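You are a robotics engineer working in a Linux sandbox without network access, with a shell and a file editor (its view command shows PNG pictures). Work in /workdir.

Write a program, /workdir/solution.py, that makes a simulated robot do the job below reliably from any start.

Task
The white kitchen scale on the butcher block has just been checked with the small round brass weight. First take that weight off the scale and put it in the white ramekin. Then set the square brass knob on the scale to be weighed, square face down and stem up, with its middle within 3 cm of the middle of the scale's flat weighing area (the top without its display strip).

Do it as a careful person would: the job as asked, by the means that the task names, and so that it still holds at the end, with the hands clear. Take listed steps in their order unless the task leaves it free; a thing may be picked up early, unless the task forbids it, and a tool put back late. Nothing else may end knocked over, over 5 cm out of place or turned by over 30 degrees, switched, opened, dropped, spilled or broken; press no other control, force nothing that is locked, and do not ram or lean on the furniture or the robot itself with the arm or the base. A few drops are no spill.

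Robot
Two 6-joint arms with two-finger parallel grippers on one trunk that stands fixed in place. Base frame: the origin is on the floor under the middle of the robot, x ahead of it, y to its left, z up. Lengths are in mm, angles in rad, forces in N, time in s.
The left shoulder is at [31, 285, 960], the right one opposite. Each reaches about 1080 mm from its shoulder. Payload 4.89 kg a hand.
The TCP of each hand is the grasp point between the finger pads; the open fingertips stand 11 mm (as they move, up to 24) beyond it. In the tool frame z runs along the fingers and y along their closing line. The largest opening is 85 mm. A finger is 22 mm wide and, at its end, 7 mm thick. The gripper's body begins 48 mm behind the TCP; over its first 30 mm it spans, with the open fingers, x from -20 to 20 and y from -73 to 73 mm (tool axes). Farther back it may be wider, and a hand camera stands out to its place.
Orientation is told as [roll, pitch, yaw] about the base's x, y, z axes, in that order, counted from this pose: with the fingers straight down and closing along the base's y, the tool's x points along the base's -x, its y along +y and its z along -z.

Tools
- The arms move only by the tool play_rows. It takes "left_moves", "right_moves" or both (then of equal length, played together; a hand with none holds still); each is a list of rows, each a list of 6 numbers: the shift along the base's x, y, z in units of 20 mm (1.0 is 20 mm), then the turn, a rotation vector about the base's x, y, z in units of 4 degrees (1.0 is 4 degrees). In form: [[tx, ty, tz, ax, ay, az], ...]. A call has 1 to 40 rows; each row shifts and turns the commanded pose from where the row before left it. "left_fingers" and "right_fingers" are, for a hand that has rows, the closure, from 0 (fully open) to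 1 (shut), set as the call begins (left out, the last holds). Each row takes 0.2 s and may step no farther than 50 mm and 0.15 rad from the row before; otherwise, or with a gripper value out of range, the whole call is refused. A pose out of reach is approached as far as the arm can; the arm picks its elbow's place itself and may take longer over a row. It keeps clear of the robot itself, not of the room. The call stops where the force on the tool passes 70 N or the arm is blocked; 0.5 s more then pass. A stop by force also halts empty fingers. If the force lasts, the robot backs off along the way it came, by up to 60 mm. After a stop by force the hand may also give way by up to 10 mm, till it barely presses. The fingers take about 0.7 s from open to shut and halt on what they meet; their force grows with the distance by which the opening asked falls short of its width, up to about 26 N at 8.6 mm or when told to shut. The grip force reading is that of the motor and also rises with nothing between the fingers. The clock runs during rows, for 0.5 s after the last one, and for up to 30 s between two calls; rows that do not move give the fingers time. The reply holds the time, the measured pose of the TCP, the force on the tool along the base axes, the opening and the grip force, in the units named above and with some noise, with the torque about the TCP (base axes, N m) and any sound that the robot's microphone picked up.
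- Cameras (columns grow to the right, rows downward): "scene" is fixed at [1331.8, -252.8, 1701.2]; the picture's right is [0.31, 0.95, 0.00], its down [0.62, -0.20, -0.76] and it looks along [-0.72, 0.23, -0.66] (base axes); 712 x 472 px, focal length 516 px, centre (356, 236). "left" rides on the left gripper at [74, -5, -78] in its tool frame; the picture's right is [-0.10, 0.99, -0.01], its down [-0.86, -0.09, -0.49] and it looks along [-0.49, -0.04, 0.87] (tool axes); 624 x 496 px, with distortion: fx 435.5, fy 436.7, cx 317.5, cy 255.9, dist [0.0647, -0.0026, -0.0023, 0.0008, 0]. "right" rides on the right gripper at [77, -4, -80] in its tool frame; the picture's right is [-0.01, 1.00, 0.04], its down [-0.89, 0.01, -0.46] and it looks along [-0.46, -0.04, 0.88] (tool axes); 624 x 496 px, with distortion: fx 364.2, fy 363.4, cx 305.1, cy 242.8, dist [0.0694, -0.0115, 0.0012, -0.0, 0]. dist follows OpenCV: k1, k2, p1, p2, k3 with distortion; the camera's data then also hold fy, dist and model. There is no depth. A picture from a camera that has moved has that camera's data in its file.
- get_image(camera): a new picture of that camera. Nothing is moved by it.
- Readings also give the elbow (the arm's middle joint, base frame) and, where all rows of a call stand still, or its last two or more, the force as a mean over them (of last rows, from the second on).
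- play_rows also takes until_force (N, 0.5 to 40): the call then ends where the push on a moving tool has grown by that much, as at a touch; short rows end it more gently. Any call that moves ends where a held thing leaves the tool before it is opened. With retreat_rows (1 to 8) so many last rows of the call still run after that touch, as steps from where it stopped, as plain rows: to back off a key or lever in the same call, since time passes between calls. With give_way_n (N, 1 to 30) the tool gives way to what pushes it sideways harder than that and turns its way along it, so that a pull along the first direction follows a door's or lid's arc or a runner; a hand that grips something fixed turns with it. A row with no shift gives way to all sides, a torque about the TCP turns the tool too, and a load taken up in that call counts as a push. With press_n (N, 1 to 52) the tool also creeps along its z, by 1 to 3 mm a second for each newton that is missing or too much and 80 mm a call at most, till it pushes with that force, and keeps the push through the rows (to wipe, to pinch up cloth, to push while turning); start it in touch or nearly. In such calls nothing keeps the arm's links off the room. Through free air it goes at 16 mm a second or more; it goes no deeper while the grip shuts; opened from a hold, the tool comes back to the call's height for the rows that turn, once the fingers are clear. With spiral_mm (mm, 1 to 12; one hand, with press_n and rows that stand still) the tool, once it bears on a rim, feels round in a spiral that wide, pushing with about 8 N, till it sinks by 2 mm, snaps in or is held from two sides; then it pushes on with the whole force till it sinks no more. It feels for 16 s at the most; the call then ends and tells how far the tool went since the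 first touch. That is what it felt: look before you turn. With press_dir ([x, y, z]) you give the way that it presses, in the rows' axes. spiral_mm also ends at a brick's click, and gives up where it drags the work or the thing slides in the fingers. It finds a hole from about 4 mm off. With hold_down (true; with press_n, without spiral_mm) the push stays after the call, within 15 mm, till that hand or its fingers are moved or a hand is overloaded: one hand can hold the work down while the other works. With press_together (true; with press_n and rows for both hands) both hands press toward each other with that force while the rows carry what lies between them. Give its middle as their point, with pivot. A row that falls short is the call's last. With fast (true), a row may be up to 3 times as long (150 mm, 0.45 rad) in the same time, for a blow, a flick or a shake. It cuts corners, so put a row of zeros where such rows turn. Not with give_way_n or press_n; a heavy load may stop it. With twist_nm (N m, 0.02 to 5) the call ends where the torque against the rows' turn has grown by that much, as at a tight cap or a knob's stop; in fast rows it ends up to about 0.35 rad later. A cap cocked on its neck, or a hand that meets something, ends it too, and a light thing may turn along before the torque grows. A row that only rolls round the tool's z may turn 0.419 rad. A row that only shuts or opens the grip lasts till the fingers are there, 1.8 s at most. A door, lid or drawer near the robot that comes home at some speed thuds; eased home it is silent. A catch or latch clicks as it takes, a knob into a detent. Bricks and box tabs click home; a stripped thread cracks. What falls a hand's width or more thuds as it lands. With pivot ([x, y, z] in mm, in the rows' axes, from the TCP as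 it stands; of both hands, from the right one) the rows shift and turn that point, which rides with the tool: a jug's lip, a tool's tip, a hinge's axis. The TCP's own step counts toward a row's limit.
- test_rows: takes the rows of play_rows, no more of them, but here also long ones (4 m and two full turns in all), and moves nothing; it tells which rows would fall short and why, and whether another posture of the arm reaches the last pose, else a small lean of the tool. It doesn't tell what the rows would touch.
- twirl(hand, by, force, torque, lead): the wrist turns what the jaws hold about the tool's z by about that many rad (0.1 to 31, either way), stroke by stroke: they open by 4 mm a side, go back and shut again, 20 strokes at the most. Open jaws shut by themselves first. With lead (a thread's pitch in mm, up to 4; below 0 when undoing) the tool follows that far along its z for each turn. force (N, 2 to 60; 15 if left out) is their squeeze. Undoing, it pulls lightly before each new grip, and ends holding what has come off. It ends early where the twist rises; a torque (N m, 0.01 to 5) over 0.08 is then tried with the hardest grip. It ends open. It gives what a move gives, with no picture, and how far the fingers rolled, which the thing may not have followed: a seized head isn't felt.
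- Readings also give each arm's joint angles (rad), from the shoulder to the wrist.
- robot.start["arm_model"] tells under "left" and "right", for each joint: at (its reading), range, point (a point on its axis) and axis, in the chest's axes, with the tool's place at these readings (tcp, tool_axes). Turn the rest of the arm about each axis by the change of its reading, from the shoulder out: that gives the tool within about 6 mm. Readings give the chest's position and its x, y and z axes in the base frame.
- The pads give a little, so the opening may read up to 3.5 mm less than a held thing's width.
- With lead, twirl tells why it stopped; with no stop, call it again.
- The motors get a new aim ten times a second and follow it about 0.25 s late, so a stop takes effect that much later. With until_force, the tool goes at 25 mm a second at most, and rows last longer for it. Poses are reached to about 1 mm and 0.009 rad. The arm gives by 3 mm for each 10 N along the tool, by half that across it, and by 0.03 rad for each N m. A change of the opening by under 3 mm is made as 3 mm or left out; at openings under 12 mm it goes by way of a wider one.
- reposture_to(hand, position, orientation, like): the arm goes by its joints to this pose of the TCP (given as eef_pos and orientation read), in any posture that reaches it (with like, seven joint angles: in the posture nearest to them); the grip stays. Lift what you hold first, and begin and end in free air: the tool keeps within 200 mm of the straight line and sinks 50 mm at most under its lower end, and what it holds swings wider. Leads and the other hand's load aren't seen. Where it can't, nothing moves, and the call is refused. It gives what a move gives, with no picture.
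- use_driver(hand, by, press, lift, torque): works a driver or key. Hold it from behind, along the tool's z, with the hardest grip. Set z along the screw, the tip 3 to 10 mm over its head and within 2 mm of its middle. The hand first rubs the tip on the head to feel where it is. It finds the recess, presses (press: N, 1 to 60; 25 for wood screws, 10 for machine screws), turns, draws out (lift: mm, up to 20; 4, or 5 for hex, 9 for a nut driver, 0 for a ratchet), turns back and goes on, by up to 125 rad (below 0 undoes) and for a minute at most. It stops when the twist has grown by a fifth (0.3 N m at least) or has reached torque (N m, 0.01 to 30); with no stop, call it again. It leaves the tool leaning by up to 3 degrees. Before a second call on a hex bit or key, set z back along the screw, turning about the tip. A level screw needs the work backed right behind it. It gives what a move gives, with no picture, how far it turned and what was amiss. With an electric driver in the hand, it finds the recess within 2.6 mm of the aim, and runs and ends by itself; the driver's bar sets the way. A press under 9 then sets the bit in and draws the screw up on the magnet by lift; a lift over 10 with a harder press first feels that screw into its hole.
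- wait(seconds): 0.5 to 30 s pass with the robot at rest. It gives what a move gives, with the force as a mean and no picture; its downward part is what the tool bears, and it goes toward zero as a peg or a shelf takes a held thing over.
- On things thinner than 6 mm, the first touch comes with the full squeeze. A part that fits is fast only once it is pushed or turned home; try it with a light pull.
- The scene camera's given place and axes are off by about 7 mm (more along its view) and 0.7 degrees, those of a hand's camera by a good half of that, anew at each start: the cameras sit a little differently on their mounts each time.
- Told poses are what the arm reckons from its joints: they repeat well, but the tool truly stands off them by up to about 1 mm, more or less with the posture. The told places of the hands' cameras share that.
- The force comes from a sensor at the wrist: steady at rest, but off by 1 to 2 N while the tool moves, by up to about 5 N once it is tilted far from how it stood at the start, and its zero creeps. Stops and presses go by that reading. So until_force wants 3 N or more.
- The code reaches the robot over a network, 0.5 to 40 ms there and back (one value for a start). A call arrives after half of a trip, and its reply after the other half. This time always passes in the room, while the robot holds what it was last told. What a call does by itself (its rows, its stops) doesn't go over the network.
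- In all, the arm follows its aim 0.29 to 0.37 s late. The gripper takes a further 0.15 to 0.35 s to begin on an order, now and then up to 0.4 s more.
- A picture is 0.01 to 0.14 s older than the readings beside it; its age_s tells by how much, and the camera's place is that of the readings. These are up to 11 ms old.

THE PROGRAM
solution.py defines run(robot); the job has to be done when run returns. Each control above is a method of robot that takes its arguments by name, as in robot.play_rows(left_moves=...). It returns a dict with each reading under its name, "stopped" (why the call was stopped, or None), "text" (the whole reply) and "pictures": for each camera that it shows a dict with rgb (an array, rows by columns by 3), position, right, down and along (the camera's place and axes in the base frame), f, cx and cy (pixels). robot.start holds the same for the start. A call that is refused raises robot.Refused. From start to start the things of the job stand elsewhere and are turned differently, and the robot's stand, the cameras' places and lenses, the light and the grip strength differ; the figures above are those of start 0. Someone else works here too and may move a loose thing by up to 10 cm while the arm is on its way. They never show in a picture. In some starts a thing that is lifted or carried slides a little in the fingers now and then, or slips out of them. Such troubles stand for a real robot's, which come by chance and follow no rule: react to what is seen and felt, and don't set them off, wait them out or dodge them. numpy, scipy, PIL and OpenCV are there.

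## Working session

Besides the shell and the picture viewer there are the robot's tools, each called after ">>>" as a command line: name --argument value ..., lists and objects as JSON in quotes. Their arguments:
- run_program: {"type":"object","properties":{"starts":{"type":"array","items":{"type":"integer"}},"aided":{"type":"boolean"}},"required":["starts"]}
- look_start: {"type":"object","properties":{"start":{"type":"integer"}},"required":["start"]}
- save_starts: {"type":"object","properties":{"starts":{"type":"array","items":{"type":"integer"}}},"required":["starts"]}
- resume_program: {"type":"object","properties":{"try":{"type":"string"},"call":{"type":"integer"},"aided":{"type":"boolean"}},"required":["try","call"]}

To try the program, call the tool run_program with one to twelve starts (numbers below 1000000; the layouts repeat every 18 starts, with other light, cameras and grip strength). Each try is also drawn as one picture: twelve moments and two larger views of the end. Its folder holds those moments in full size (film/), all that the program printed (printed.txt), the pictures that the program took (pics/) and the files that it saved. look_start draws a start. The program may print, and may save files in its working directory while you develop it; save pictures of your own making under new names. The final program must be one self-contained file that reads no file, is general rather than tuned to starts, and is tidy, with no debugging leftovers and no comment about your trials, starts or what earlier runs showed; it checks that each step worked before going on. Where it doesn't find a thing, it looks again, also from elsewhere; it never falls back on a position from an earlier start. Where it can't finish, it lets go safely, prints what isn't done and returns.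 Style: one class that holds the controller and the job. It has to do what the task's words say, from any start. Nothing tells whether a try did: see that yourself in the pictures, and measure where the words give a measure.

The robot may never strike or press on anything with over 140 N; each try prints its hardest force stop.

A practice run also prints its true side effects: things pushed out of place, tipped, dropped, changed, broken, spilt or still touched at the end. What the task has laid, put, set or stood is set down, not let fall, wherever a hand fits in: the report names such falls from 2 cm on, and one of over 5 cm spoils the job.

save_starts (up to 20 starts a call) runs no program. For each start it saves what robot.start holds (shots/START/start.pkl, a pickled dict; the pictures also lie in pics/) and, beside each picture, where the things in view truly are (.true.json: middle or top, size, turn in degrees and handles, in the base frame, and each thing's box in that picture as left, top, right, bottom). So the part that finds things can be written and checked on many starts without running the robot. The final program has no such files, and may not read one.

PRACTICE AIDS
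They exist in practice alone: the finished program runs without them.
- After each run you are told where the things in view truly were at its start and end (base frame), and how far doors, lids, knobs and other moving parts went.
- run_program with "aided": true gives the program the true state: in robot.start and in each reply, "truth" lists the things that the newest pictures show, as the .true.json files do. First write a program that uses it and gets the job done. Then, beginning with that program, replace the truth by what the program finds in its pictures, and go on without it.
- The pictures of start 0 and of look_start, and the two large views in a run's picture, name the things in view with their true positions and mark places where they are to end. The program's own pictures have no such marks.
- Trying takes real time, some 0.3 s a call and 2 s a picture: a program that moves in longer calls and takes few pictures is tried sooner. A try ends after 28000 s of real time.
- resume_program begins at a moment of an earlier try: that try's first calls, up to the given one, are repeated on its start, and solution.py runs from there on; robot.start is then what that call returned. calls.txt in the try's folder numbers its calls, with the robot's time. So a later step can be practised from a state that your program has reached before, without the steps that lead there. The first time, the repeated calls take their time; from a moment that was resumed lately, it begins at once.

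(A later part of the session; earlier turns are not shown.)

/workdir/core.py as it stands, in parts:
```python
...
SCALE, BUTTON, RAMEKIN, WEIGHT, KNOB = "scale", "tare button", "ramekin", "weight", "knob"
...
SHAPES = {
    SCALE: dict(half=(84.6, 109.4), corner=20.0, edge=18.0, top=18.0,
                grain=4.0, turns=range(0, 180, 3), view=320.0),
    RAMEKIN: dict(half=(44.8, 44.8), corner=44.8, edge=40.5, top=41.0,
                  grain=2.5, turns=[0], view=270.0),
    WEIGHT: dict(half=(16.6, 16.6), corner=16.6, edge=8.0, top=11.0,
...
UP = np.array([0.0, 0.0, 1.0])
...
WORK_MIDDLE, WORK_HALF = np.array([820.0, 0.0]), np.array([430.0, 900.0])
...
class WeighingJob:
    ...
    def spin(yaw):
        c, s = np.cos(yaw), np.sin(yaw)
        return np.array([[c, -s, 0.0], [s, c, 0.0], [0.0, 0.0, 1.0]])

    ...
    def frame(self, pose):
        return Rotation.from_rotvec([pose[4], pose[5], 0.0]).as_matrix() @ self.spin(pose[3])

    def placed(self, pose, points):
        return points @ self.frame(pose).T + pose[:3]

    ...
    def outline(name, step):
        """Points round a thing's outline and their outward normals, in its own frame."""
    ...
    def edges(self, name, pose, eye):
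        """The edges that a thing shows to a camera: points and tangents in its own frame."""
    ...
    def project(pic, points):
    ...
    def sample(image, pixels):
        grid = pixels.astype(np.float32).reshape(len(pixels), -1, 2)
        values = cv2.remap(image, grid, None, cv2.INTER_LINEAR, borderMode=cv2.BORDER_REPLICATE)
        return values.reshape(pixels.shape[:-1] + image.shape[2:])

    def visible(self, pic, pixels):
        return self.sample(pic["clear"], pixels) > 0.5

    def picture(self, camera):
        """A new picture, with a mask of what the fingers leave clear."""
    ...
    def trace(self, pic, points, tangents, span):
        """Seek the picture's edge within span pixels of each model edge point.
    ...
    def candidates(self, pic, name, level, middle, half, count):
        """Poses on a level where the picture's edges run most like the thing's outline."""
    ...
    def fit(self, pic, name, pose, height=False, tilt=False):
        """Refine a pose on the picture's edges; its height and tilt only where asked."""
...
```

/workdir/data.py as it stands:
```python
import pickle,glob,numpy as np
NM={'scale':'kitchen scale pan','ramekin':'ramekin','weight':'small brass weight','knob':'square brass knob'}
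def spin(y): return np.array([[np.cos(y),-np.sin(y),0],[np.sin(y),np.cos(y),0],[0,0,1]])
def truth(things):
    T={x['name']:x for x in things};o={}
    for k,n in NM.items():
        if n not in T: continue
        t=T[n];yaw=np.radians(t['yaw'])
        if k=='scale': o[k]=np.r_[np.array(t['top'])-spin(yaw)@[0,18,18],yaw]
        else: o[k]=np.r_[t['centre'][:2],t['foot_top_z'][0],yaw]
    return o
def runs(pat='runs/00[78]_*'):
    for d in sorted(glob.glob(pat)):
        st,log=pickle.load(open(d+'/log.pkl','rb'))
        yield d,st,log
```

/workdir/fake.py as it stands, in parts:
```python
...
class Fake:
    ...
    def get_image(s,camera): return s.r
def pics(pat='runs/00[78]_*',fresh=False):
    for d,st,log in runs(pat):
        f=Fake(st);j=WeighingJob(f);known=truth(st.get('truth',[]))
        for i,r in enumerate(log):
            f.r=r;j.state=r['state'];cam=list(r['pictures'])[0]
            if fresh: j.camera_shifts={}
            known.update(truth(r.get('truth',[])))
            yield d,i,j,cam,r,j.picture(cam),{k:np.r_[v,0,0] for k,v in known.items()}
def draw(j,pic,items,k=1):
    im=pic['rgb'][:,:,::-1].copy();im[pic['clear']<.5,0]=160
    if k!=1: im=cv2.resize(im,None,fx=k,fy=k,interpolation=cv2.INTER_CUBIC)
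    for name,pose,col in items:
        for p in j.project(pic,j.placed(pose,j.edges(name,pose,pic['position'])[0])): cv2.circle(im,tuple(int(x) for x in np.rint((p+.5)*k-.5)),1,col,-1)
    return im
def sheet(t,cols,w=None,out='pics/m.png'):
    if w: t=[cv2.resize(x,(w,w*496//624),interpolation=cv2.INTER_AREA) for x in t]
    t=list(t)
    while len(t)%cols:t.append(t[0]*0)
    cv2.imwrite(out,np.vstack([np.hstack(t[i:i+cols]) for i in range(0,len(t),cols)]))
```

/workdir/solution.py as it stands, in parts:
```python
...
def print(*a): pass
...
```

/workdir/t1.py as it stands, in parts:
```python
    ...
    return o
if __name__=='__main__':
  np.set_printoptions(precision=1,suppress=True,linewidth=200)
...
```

View /workdir/pics/m.png

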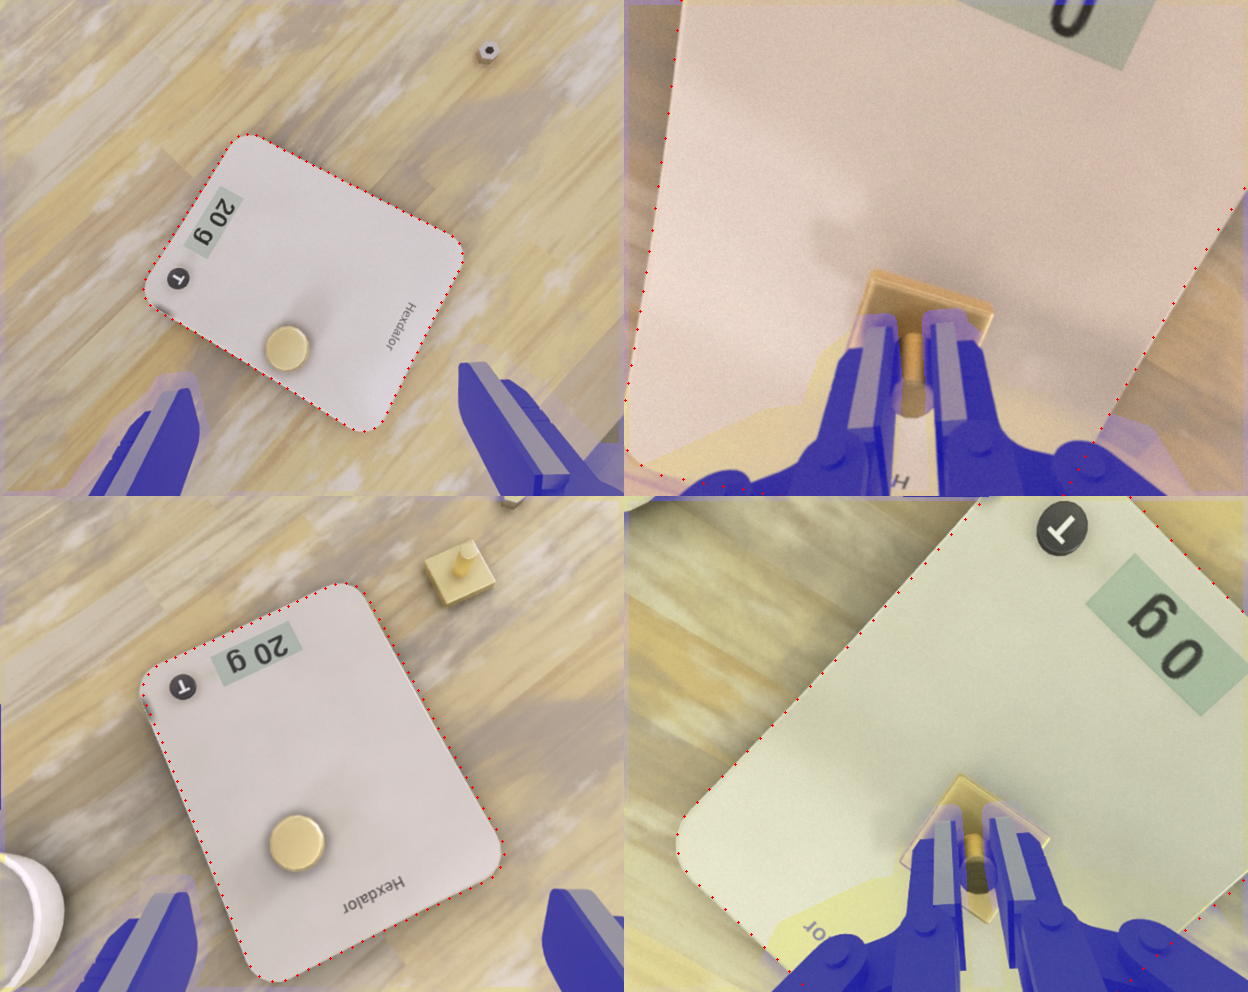

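```bash
cd /workdir && nproc && cat > t7.py <<'E'
from fake import *
import json,sys,multiprocessing as mp
cv2.setNumThreads(1)
def feats(j,pic,name,pose):
    P,Tg=j.edges(name,pose,pic['position'])
    px,ac,miss,q=j.trace(pic,j.placed(pose,P),Tg@j.frame(pose).T,2.0)
    seen=j.visible(pic,px)
    n0=len(j.outline(name,SHAPES[name]['half'][0]/12)[0])
    zoom=pic['f']/np.linalg.norm(pose[:3]-pic['position'])
    w=q/(1+(miss/max(1.0,.7*zoom))**4)
    e=w.sum()/max(seen.sum(),.5*len(w))
    O=P[:n0]
    def ring(k):
        p=j.project(pic,j.placed(pose,O*[k,k,1]));v=j.visible(pic,p)
        return j.sample(pic['smooth'],p)[v] if v.any() else np.ones((1,3))
    inn=np.vstack([ring(.55),ring(.8)]);out=np.vstack([ring(1.5),ring(2)])
    mi,mo=np.median(inn,0),np.median(out,0)
    return dict(e=e,seen=seen.mean(),stem=w[n0:].mean() if len(w)>n0 else 0,br=np.log((mi.mean()+5)/(mo.mean()+5)),abs=np.log((mi.mean()+5)/(np.median(pic['smooth'])+5)),yel=np.log((mi[0]+mi[1]+5)/(2*mi[2]+5))-np.log((mo[0]+mo[1]+5)/(2*mo[2]+5)),
      mad=np.median(np.abs(inn-mi).sum(1))/(mi.sum()+1))
def work(a):
    kind,x=a;R=[]
    def do(j,pic,T,src,tag,names,mid,half):
        z=T['scale'][2]
        for n in names:
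            for lv in ([z] if n in(SCALE,RAMEKIN) else [z,z+18] if kind=='shot' else [z,z+7,z+18]):
                for p in j.candidates(pic,n,lv,mid,half,3 if n==SCALE else 10 if tag=='scene' else 4):
                    p=j.fit(pic,n,p,height=n==SCALE)
                    d={k:np.linalg.norm(p[:2]-T[k][:2]) for k in T};near=min(d,key=d.get)
                    px=j.project(pic,p[:3]+UP*SHAPES[n]['edge']);r=int(np.hypot(*SHAPES[n]['half'])*1.5*pic['f']/np.linalg.norm(p[:3]-pic['position']))+4
                    crop=cv2.resize(cv2.getRectSubPix(pic['rgb'],(2*r,2*r),(float(px[0]),float(px[1]))),(96,96))
                    R.append(dict(src=src,tag=tag,n=n,p=p,T=T,d=d.get(n,999),dz=p[2]-T[n][2] if n in T else 0,near=near if d[near]<30 else '',crop=crop,**feats(j,pic,n,p)))
    if kind=='shot':
        st=pickle.load(open(f'shots/{x}/start.pkl','rb'));T={k:np.r_[v,0,0] for k,v in truth(json.load(open(f'shots/{x}/pics/000_scene.true.json'))['things']).items()}
        f=Fake(st);f.r=st;j=WeighingJob(f);do(j,j.picture('scene'),T,x,'scene',list(NM),WORK_MIDDLE,WORK_HALF)
    else:
        for d,i,j,cam,r,pic,T in pics(x):
            k=r['tag'].split()[0]
            if k in('look','hover','check','around','over') and len(T)==4:
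                mid=pic['position']+pic['along']*(T['scale'][2]-pic['position'][2])/pic['along'][2]
                do(j,pic,T,(d,i),r['tag'],list(NM),mid,np.array([180,180]))
    return R
if __name__=='__main__':
    with mp.Pool() as P: R=sum(P.map(work,[('shot',s) for s in range(72)]+[('run',d) for d in sorted(glob.glob('runs/00[78]_*'))],1),[])
    pickle.dump(R,open('feat.pkl','wb'));print(len(R))
E
time python t7.py
```

```text
2
9452
real	4m11.573s
user	7m48.142s
sys	0m17.423s
```

```bash
cd /workdir && cat > t8.py <<'E'
from fake import *
R=pickle.load(open('feat.pkl','rb'))
import collections
for n in NM:
  for grp in ('scene','look','hover','check','around','over'):
    X=[r for r in R if r['n']==n and r['tag'].split()[0]==grp]
    by=collections.defaultdict(list)
    for r in X: by[r['src']].append(r)
    tr=[];miss=0
    for s,v in by.items():
        if grp!='scene' and v[0]['tag'].split()[1]!=n: continue
        g=[r for r in v if r['d']<(36 if grp=='scene' else 5) and (n==SCALE or abs(r['dz'])<3)]
        if g: tr.append(max(g,key=lambda r:r['e']))
        else: miss+=1
    fa=[r for r in X if r['d']>40]
    if not tr: continue
    print(n,grp,len(tr),'miss',miss,'TRUE',' '.join(f"{k}{np.percentile([r[k] for r in tr],[0,50,100])}" for k in('e','seen','stem','br','abs','yel','mad')),'\n     false e',np.sort([r['e'] for r in fa])[::-1][[0,1,2,5,10]] if len(fa)>10 else '')
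rows=[]
for n in NM:
  for sc in(1,0):
    fa=sorted([r for r in R if r['n']==n and r['d']>40 and (r['tag']=='scene')==sc],key=lambda r:-r['e'])
    fa=fa[:42:3] if sc else fa[:14]
    row=[]
    for r in fa:
        c=r['crop'][:,:,::-1].copy();cv2.putText(c,f"{r['e']:.2f} {r['seen']:.1f}",(2,12),0,.4,(0,0,255),1);row.append(c)
    rows.append(np.hstack(row))
cv2.imwrite('pics/m.png',np.vstack(rows))
E
python t8.py
```

```text
scale scene 70 miss 2 TRUE e[0.62 0.89 0.96] seen[0.7 1.  1. ] stem[0. 0. 0.] br[0.01 0.12 0.23] abs[0.17 0.32 0.5 ] yel[-0.29 -0.18 -0.09] mad[0.   0.01 0.03] 
     false e [0.88 0.85 0.8  0.78 0.7 ]
scale look 14 miss 0 TRUE e[0.92 0.95 0.96] seen[0.89 0.96 1.  ] stem[0. 0. 0.] br[0.04 0.13 0.16] abs[0.04 0.09 0.13] yel[-0.24 -0.2  -0.16] mad[0.01 0.02 0.03] 
     false e [0.79 0.78 0.75 0.68 0.53]
scale over 14 miss 3 TRUE e[0.37 0.72 0.95] seen[0.2  0.38 0.56] stem[0. 0. 0.] br[-0.02  0.15  0.75] abs[0.01 0.05 0.19] yel[-0.24 -0.15 -0.08] mad[0.   0.03 0.05] 
     false e [0.56 0.49 0.48 0.47 0.38]
ramekin scene 72 miss 0 TRUE e[0.39 0.8  0.93] seen[1. 1. 1.] stem[0. 0. 0.] br[-0.06  0.1   0.36] abs[0.07 0.25 0.41] yel[-0.26 -0.16 -0.04] mad[0.01 0.05 0.15] 
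     false e [0.73 0.65 0.64 0.6  0.56]
ramekin look 14 miss 0 TRUE e[0.55 0.92 0.97] seen[1. 1. 1.] stem[0. 0. 0.] br[-0.07  0.04  0.12] abs[-0.1   0.04  0.19] yel[-0.22 -0.17 -0.14] mad[0.02 0.04 0.07] 
     false e [0.59 0.38 0.37 0.27 0.21]
ramekin over 14 miss 0 TRUE e[0.43 0.87 0.95] seen[0.22 0.67 0.72] stem[0. 0. 0.] br[-0.26 -0.18 -0.  ] abs[-0.24 -0.08  0.13] yel[-0.24 -0.16 -0.05] mad[0.05 0.09 0.13] 
     false e [0.34 0.25 0.23 0.23 0.2 ]
weight scene 71 miss 1 TRUE e[0.47 0.64 0.79] seen[1. 1. 1.] stem[0. 0. 0.] br[-0.22  0.01  0.15] abs[0.07 0.3  0.49] yel[-0.06  0.12  0.31] mad[0.   0.02 0.05] 
     false e [0.79 0.72 0.68 0.62 0.61]
weight hover 19 miss 2 TRUE e[0.49 0.68 0.82] seen[0.76 1.   1.  ] stem[0. 0. 0.] br[-0.14 -0.04  0.13] abs[-0.12 -0.02  0.17] yel[0.17 0.28 0.37] mad[0.02 0.03 0.07] 
     false e [0.46 0.4  0.4  0.38 0.35]
weight check 14 miss 0 TRUE e[0.85 0.89 0.93] seen[1. 1. 1.] stem[0. 0. 0.] br[0.13 0.22 0.27] abs[-0.02  0.09  0.24] yel[0.24 0.3  0.36] mad[0.01 0.03 0.06] 
     false e [0.78 0.78 0.57 0.32 0.3 ]
weight around 14 miss 0 TRUE e[0.59 0.71 0.81] seen[0.93 1.   1.  ] stem[0. 0. 0.] br[-0.34 -0.08  0.11] abs[-0.37 -0.14  0.12] yel[0.23 0.31 0.39] mad[0.02 0.08 0.1 ] 
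     false e [0.47 0.45 0.45 0.44 0.42]
knob scene 70 miss 2 TRUE e[0.53 0.72 0.85] seen[1. 1. 1.] stem[0.08 0.49 0.73] br[-0.03  0.1   0.24] abs[-0.01  0.28  0.5 ] yel[-0.22 -0.01  0.22] mad[0.01 0.02 0.03] 
     false e [0.7  0.62 0.61 0.6  0.54]
knob look 22 miss 0 TRUE e[0.84 0.9  0.94] seen[1. 1. 1.] stem[0.44 0.71 0.81] br[-0.03  0.02  0.19] abs[-0.13  0.02  0.17] yel[0.04 0.11 0.24] mad[0.02 0.02 0.04] 
     false e [0.64 0.57 0.55 0.53 0.5 ]
knob hover 22 miss 0 TRUE e[0.82 0.88 0.93] seen[0.94 1.   1.  ] stem[0.52 0.66 0.78] br[-0.04  0.04  0.17] abs[-0.07  0.02  0.22] yel[0.06 0.12 0.22] mad[0.02 0.04 0.08] 
     false e [0.7  0.67 0.61 0.56 0.53]
knob check 14 miss 0 TRUE e[0.81 0.88 0.91] seen[1. 1. 1.] stem[0.54 0.73 0.82] br[-0.2  -0.11 -0.03] abs[-0.13 -0.06  0.  ] yel[0.3  0.33 0.41] mad[0.02 0.03 0.04] 
     false e [0.59 0.54 0.51 0.51 0.49]
knob around 22 miss 0 TRUE e[0.36 0.85 0.91] seen[0.65 0.69 1.  ] stem[0.31 0.8  0.89] br[-0.35 -0.2   0.15] abs[-0.36 -0.27  0.17] yel[0.13 0.19 0.29] mad[0.03 0.12 0.23] 
     false e [0.65 0.61 0.61 0.54 0.49]
```

View /workdir/pics/m.png

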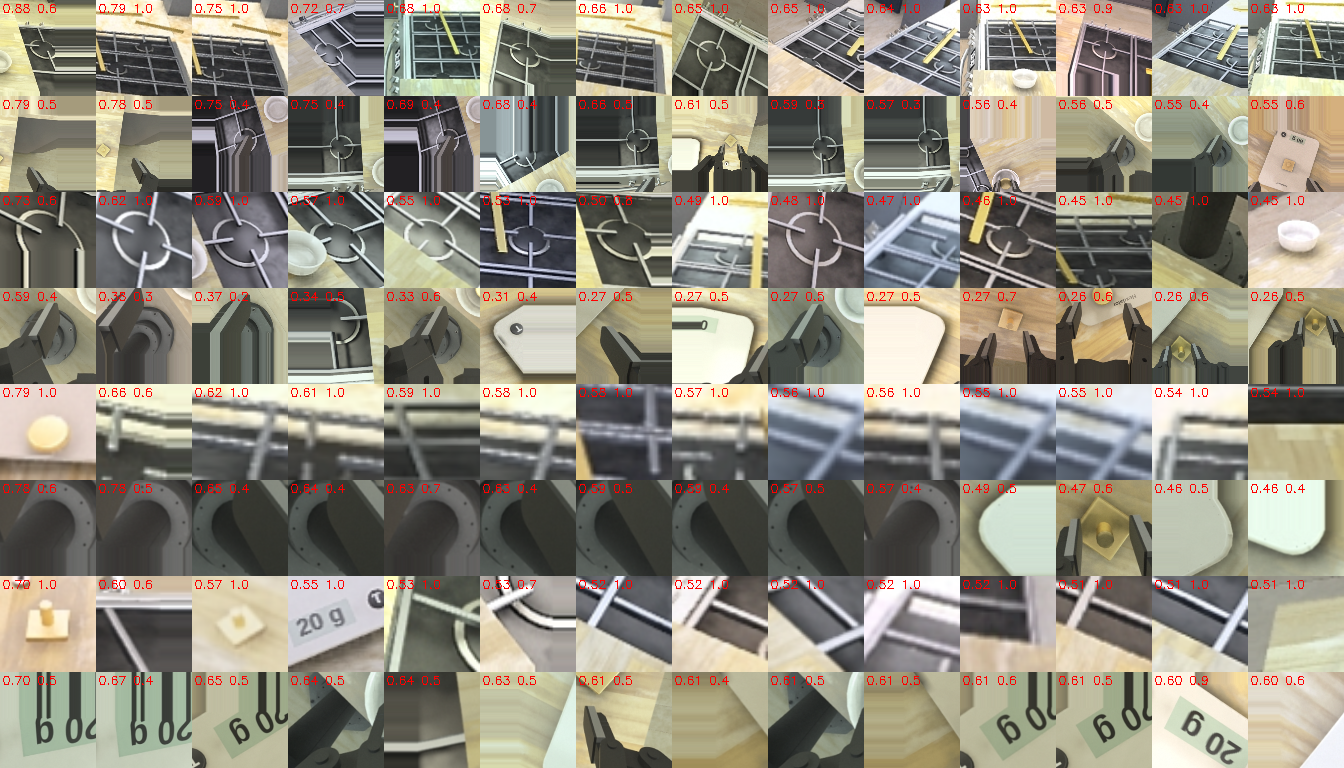

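```bash
cd /workdir && cat > t6.py <<'E'
from fake import *
from t7 import feats
t=[]
for d,i,j,cam,r,pic,T in pics('runs/00[78]_*'):
    if r['tag'] in('hover weight',):
        p=j.fit(pic,'weight',T['weight']);f=feats(j,pic,'weight',p)
        im=draw(j,pic,[('weight',p,(0,0,255))],2);c=j.project(pic,p[:3]+UP*8)*2
        c=cv2.getRectSubPix(im,(280,280),(float(c[0]),float(c[1])));cv2.putText(c,f"{f['e']:.2f} {(p-T['weight'])[:2]}",(2,14),0,.5,(0,0,255),1);t.append(c)
sheet(t[:20],5)
E
python t6.py
```

```text
(no output)
```

View /workdir/pics/m.png

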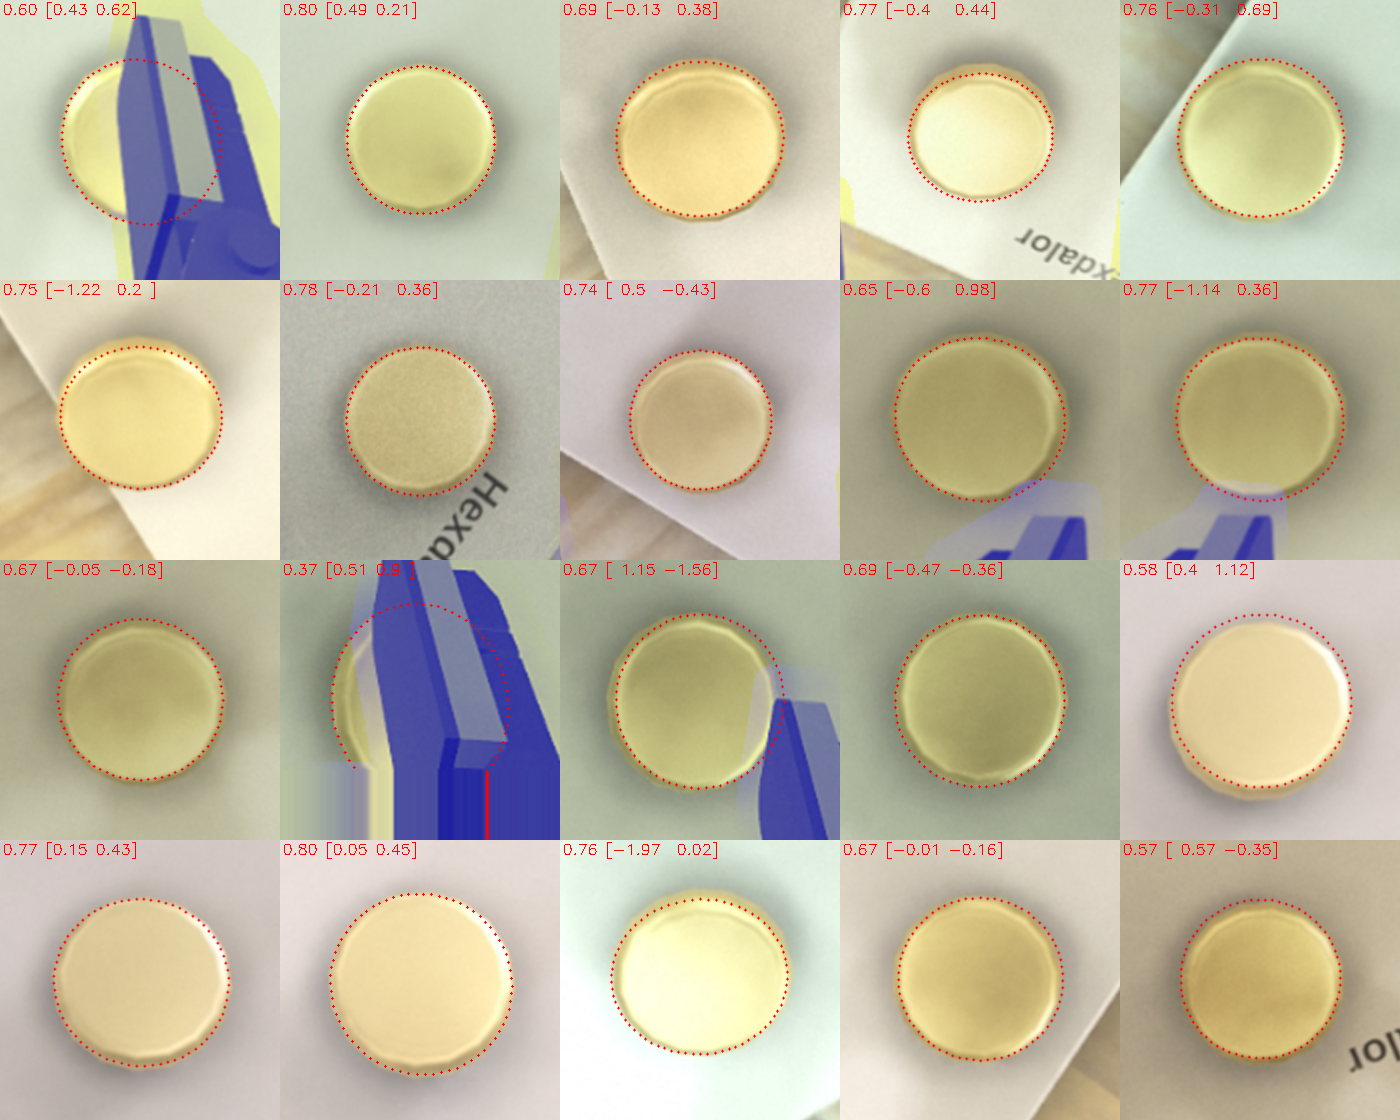

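```bash
cd /workdir && cat > t6.py <<'E'
from fake import *
import json
tl=set()
for s in range(72):
    th=json.load(open(f'shots/{s}/pics/000_scene.true.json'))['things'];T=truth(th)
    tl|={(x['name'],x.get('tilt')) for x in th}
    if s<18:
        a=T['knob'][:2];b=(T['scale'][:3]+spin(T['scale'][3])@[0,18,0])[:2];c=T['ramekin'][:2]
        P=np.linspace(a,b,100);bt=(T['scale'][:3]+spin(T['scale'][3])@[55,-86,0])[:2]
        print(s,a,b,c,'path-ram',round(np.linalg.norm(P-c,axis=1).min()),'path-button',round(np.linalg.norm(P-bt,axis=1).min()),'w local',(T['weight'][:3]-T['scale'][:3])@spin(T['scale'][3]), 'wpath-button',round(np.linalg.norm(np.linspace(T['weight'][:2],c,100)-bt,axis=1).min()))
print(tl)
st=pickle.load(open('shots/0/start.pkl','rb'));print(st['arm_model']['left']['range'],st['arm_model']['right']['range'])
E
python t6.py; cut -c1-170 runs/008_start5/printed.txt | head -70
```

```text
0 [ 752. -136.] [947. -81.] [723.  90.] path-ram 225 path-button 118 w local [56.53 25.83 18.  ] wpath-button 112
1 [1023. -240.] [869.  73.] [704. 349.] path-ram 322 path-button 114 w local [54.36 53.35 18.  ] wpath-button 139
2 [ 671. -391.] [819. -92.] [883. 311.] path-ram 408 path-button 118 w local [58.62 20.87 18.  ] wpath-button 99
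3 [ 751. -259.] [847.  23.] [943. 333.] path-ram 325 path-button 118 w local [-32.99  74.43  18.  ] wpath-button 113
4 [ 679. -418.] [755. -65.] [709. 276.] path-ram 344 path-button 118 w local [-40.46  80.22  18.  ] wpath-button 185
5 [ 952. -244.] [899. -67.] [972. 135.] path-ram 215 path-button 117 w local [28.27 42.75 18.  ] wpath-button 120
6 [ 617. -684.] [ 798. -497.] [ 853. -266.] path-ram 237 path-button 118 w local [-37.72  25.63  18.  ] wpath-button 144
7 [ 938. -192.] [795.  30.] [717. 189.] path-ram 177 path-button 118 w local [-58.6  -55.17  18.  ] wpath-button 86
8 [ 764. -232.] [823.  64.] [964. 285.] path-ram 262 path-button 118 w local [28.99 65.11 18.  ] wpath-button 108
9 [606. 201.] [824. 287.] [831. 456.] path-ram 169 path-button 118 w local [39.95  6.41 18.  ] wpath-button 94
10 [ 983. -471.] [ 853. -260.] [ 636. -145.] path-ram 246 path-button 117 w local [44.74 66.24 18.  ] wpath-button 153
11 [ 633. -363.] [ 850. -202.] [642. -13.] path-ram 276 path-button 118 w local [67.46 13.7  18.  ] wpath-button 100
12 [ 790. -188.] [776. -11.] [827. 202.] path-ram 219 path-button 118 w local [68.12 29.39 18.  ] wpath-button 115
13 [ 839. -177.] [854. -42.] [739. 345.] path-ram 404 path-button 118 w local [ 59.91 -60.79  18.  ] wpath-button 26
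14 [ 678. -362.] [895.  -6.] [946. 327.] path-ram 337 path-button 118 w local [52.19 28.51 18.  ] wpath-button 114
15 [810. -63.] [895. 116.] [946. 297.] path-ram 188 path-button 118 w local [-46.02  87.19  18.  ] wpath-button 93
16 [ 809. -399.] [872. -30.] [1011.  212.] path-ram 279 path-button 118 w local [-19.09  67.7   18.  ] wpath-button 65
17 [ 796. -241.] [ 875. -107.] [903.  93.] path-ram 202 path-button 118 w local [52.15 26.09 18.  ] wpath-button 108
{('kitchen scale pan', None), ('small brass weight', 0), ('hex nut', 0), ('ramekin', 0), ('kitchen scale', 0), ('microwave time dial', None), ('square brass knob', 0), ('microwave door', None)}
[[-2.96706, 2.96706], [-1.65806, 1.95477], [0.0, 0.0], [0.03491, 2.86234], [-1.15192, 4.76475], [-2.96706, 2.96706], [-3.05433, 3.05433]] [[-2.96706, 2.96706], [-1.65806, 1.95477], [0.0, 0.0], [0.03491, 2.86234], [-1.15192, 4.76475], [-2.96706, 2.96706], [-3.05433, 3.05433]]
  5.9 left [ 390.  420. 1270.] err [-0.7 -1.1  0.7] F [-0.5, -0.4, 0.2] open 85.2 0.1 q 1.534,2.548 slack 229  []
  11.7 right [ 390. -420. 1270.] err [ 0.   1.1 -0.6] F [-0.4, 0.1, 0.9] open 85.2 0.1 q 1.539,2.553 slack 229  []
weight left 30
  16.2 left [ 915.  160. 1169.] err [-1.3 -0.2 -0.1] F [-0.2, 0.3, -0.3] open 85.2 0.0 q 0.682,2.817 slack 46  []
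  18.5 left [ 846.  -46. 1213.] err [0.1 0.2 0.7] F [0.0, -0.3, -0.5] open 85.2 0.0 q 0.527,2.833 slack 28  []
  20.2 left [ 861.  -15. 1106.] err [ 0.5  0.3 -0.2] F [0.0, 0.0, -0.2] open 52.4 0.0 q 0.764,2.805 slack 58  []
MOVED
  21.5 left [ 887.  -62. 1100.] err [ 0.3 -0.1 -0.4] F [0.4, -0.4, 0.0] open 52.4 0.0 q 0.73,2.843 slack 55  []
MOVED
  22.6 left [ 900.  -83. 1097.] err [-0.3 -0.   0.3] F [0.1, -0.3, 0.1] open 52.4 0.1 q 0.716,2.866 slack 52  []
  23.9 left [ 923. -104. 1079.] err [-0.7  0.2  0.2] F [0.4, -0.5, 0.2] open 52.4 0.0 q 0.527,2.871 slack 27  []
  27.6 left [ 923. -104. 1058.] err [0.4 0.  3.6] F [0.1, -0.5, 0.9] open 52.4 0.1 q 0.557,2.871 slack 33 stopped in row 16 (left hand): the force on the tool changed by 
  28.6 left [ 923. -104. 1065.] err [0.3 0.  0.2] F [0.3, -0.4, -0.3] open 52.4 0.0 q 0.55,2.871 slack 31  []
  fingers 33.5 31.4 [-0.1, -0.4, 0.0]
  32.2 left [ 923. -104. 1097.] err [-0.1 -0.4 -0.3] F [0.1, -0.5, -0.1] open 33.5 31.9 q 0.464,2.871 slack 22  []
{'name': 'small brass weight', 'centre': [929.0, -110.0, 1077.0], 'size': [34.0, 34.0, 11.0], 'yaw': -137.0, 'tilt': 0, 'foot_top_z': [1072.0, 1083.0]}
  35.7 left [ 975.  134. 1097.] err [ 0.2 -0.5  0.1] F [-0.5, -0.4, 0.1] open 33.5 31.8 q 0.838,2.866 slack 71  []
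{'name': 'small brass weight', 'centre': [982.0, 129.0, 1077.0], 'size': [34.0, 34.0, 11.0], 'yaw': -123.0, 'tilt': 0, 'foot_top_z': [1072.0, 1083.0]}
  38.0 left [ 975.  134. 1064.] err [ 0.   0.7 -0.4] F [0.1, -0.1, 0.4] open 33.5 31.5 q 0.899,2.864 slack 81  []
  40.5 left [ 975.  134. 1049.] err [ 0.  -0.3  4.8] F [0.3, -0.2, 1.2] open 33.5 31.9 q 0.911,2.866 slack 85 stopped in row 10 (left hand): the force on the tool changed
  fingers 39.3 0.1 [0.5, -0.8, 3.0]
  44.0 left [ 956.  143. 1101.] err [-0.1  0.4 -1.7] F [-0.4, -0.7, 0.4] open 40.4 0.2 q 0.951,2.857 slack 90  []
  46.0 left [ 927.  145. 1137.] err [ 0.1 -0.4  0.4] F [-0.1, -0.2, 0.0] open 84.8 0.0 q 0.695,2.819 slack 47  []
{'name': 'small brass weight', 'centre': [982.0, 130.0, 1034.0], 'size': [34.0, 34.0, 11.0], 'yaw': -123.0, 'tilt': 0, 'foot_top_z': [1029.0, 1040.0]} [ 982.65748942  129
  49.7 left [ 390.  420. 1270.] err [-0.4  0.5 -0.1] F [0.0, 0.0, -0.2] open 84.8 0.0 q 1.538,2.541 slack 229  []
knob right 20
  53.8 right [ 912. -265. 1149.] err [-0.5  0.3  0.2] F [0.3, 0.3, -0.4] open 85.2 0.0 q 0.894,2.779 slack 80  []
  55.7 right [ 934. -251. 1099.] err [0.  0.2 0.2] F [1.0, -0.1, -0.5] open 36.4 0.0 q 0.621,2.801 slack 39  []
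  59.8 right [ 948. -245. 1057.] err [ 0.4 -1.7 -1.1] F [-0.5, 0.0, 0.0] open 36.4 0.0 q 0.648,2.806 slack 42  []
  fingers 12.0 31.4 [0.0, -0.3, 0.6]
  63.4 right [ 948. -245. 1090.] err [-0.5  0.8  1. ] F [0.4, -0.6, -0.9] open 12.0 32.0 q 0.534,2.808 slack 29  []
{'name': 'square brass knob', 'centre': [952.0, -243.0, 1071.0], 'size': [38.0, 38.0, 29.0], 'yaw': -108.0, 'tilt': 0, 'foot_top_z': [1057.0, 1086.0], 'handles': [[952.0,
  66.3 right [ 896.  -69. 1090.] err [ 0.5 -0.6 -0.1] F [0.8, -0.2, -0.6] open 12.0 32.4 q 0.525,2.8 slack 28  []
{'name': 'square brass knob', 'centre': [899.0, -68.0, 1070.0], 'size': [38.0, 38.0, 29.0], 'yaw': -96.0, 'tilt': 0, 'foot_top_z': [1055.0, 1085.0], 'handles': [[899.0, -
  69.6 right [ 896.  -69. 1070.] err [ 0.9 -0.7  4.3] F [0.4, -0.3, 0.3] open 12.0 31.3 q 0.579,2.8 slack 36 stopped in row 14 (right hand): the force on the tool changed
  fingers 33.5 0.0 [0.2, -0.2, 0.1]
  73.1 right [ 887.  -75. 1128.] err [-0.1 -0.1 -0.2] F [0.4, -0.8, -0.7] open 33.5 0.1 q 0.452,2.805 slack 21  []
  75.0 right [ 863. -104. 1147.] err [-0.2 -0.1 -0.2] F [0.7, -0.4, -1.0] open 85.2 0.1 q 0.913,2.779 slack 84  []
{'name': 'square brass knob', 'centre': [900.0, -68.0, 1054.0], 'size': [38.0, 38.0, 29.0], 'yaw': -96.0, 'tilt': 0, 'foot_top_z': [1040.0, 1069.0], 'handles': [[900.0, -
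  78.5 right [ 390. -420. 1270.] err [-0.3  0.3  0.4] F [0.0, 0.4, 0.4] open 85.2 0.0 q 1.539,2.55 slack 229  []
```

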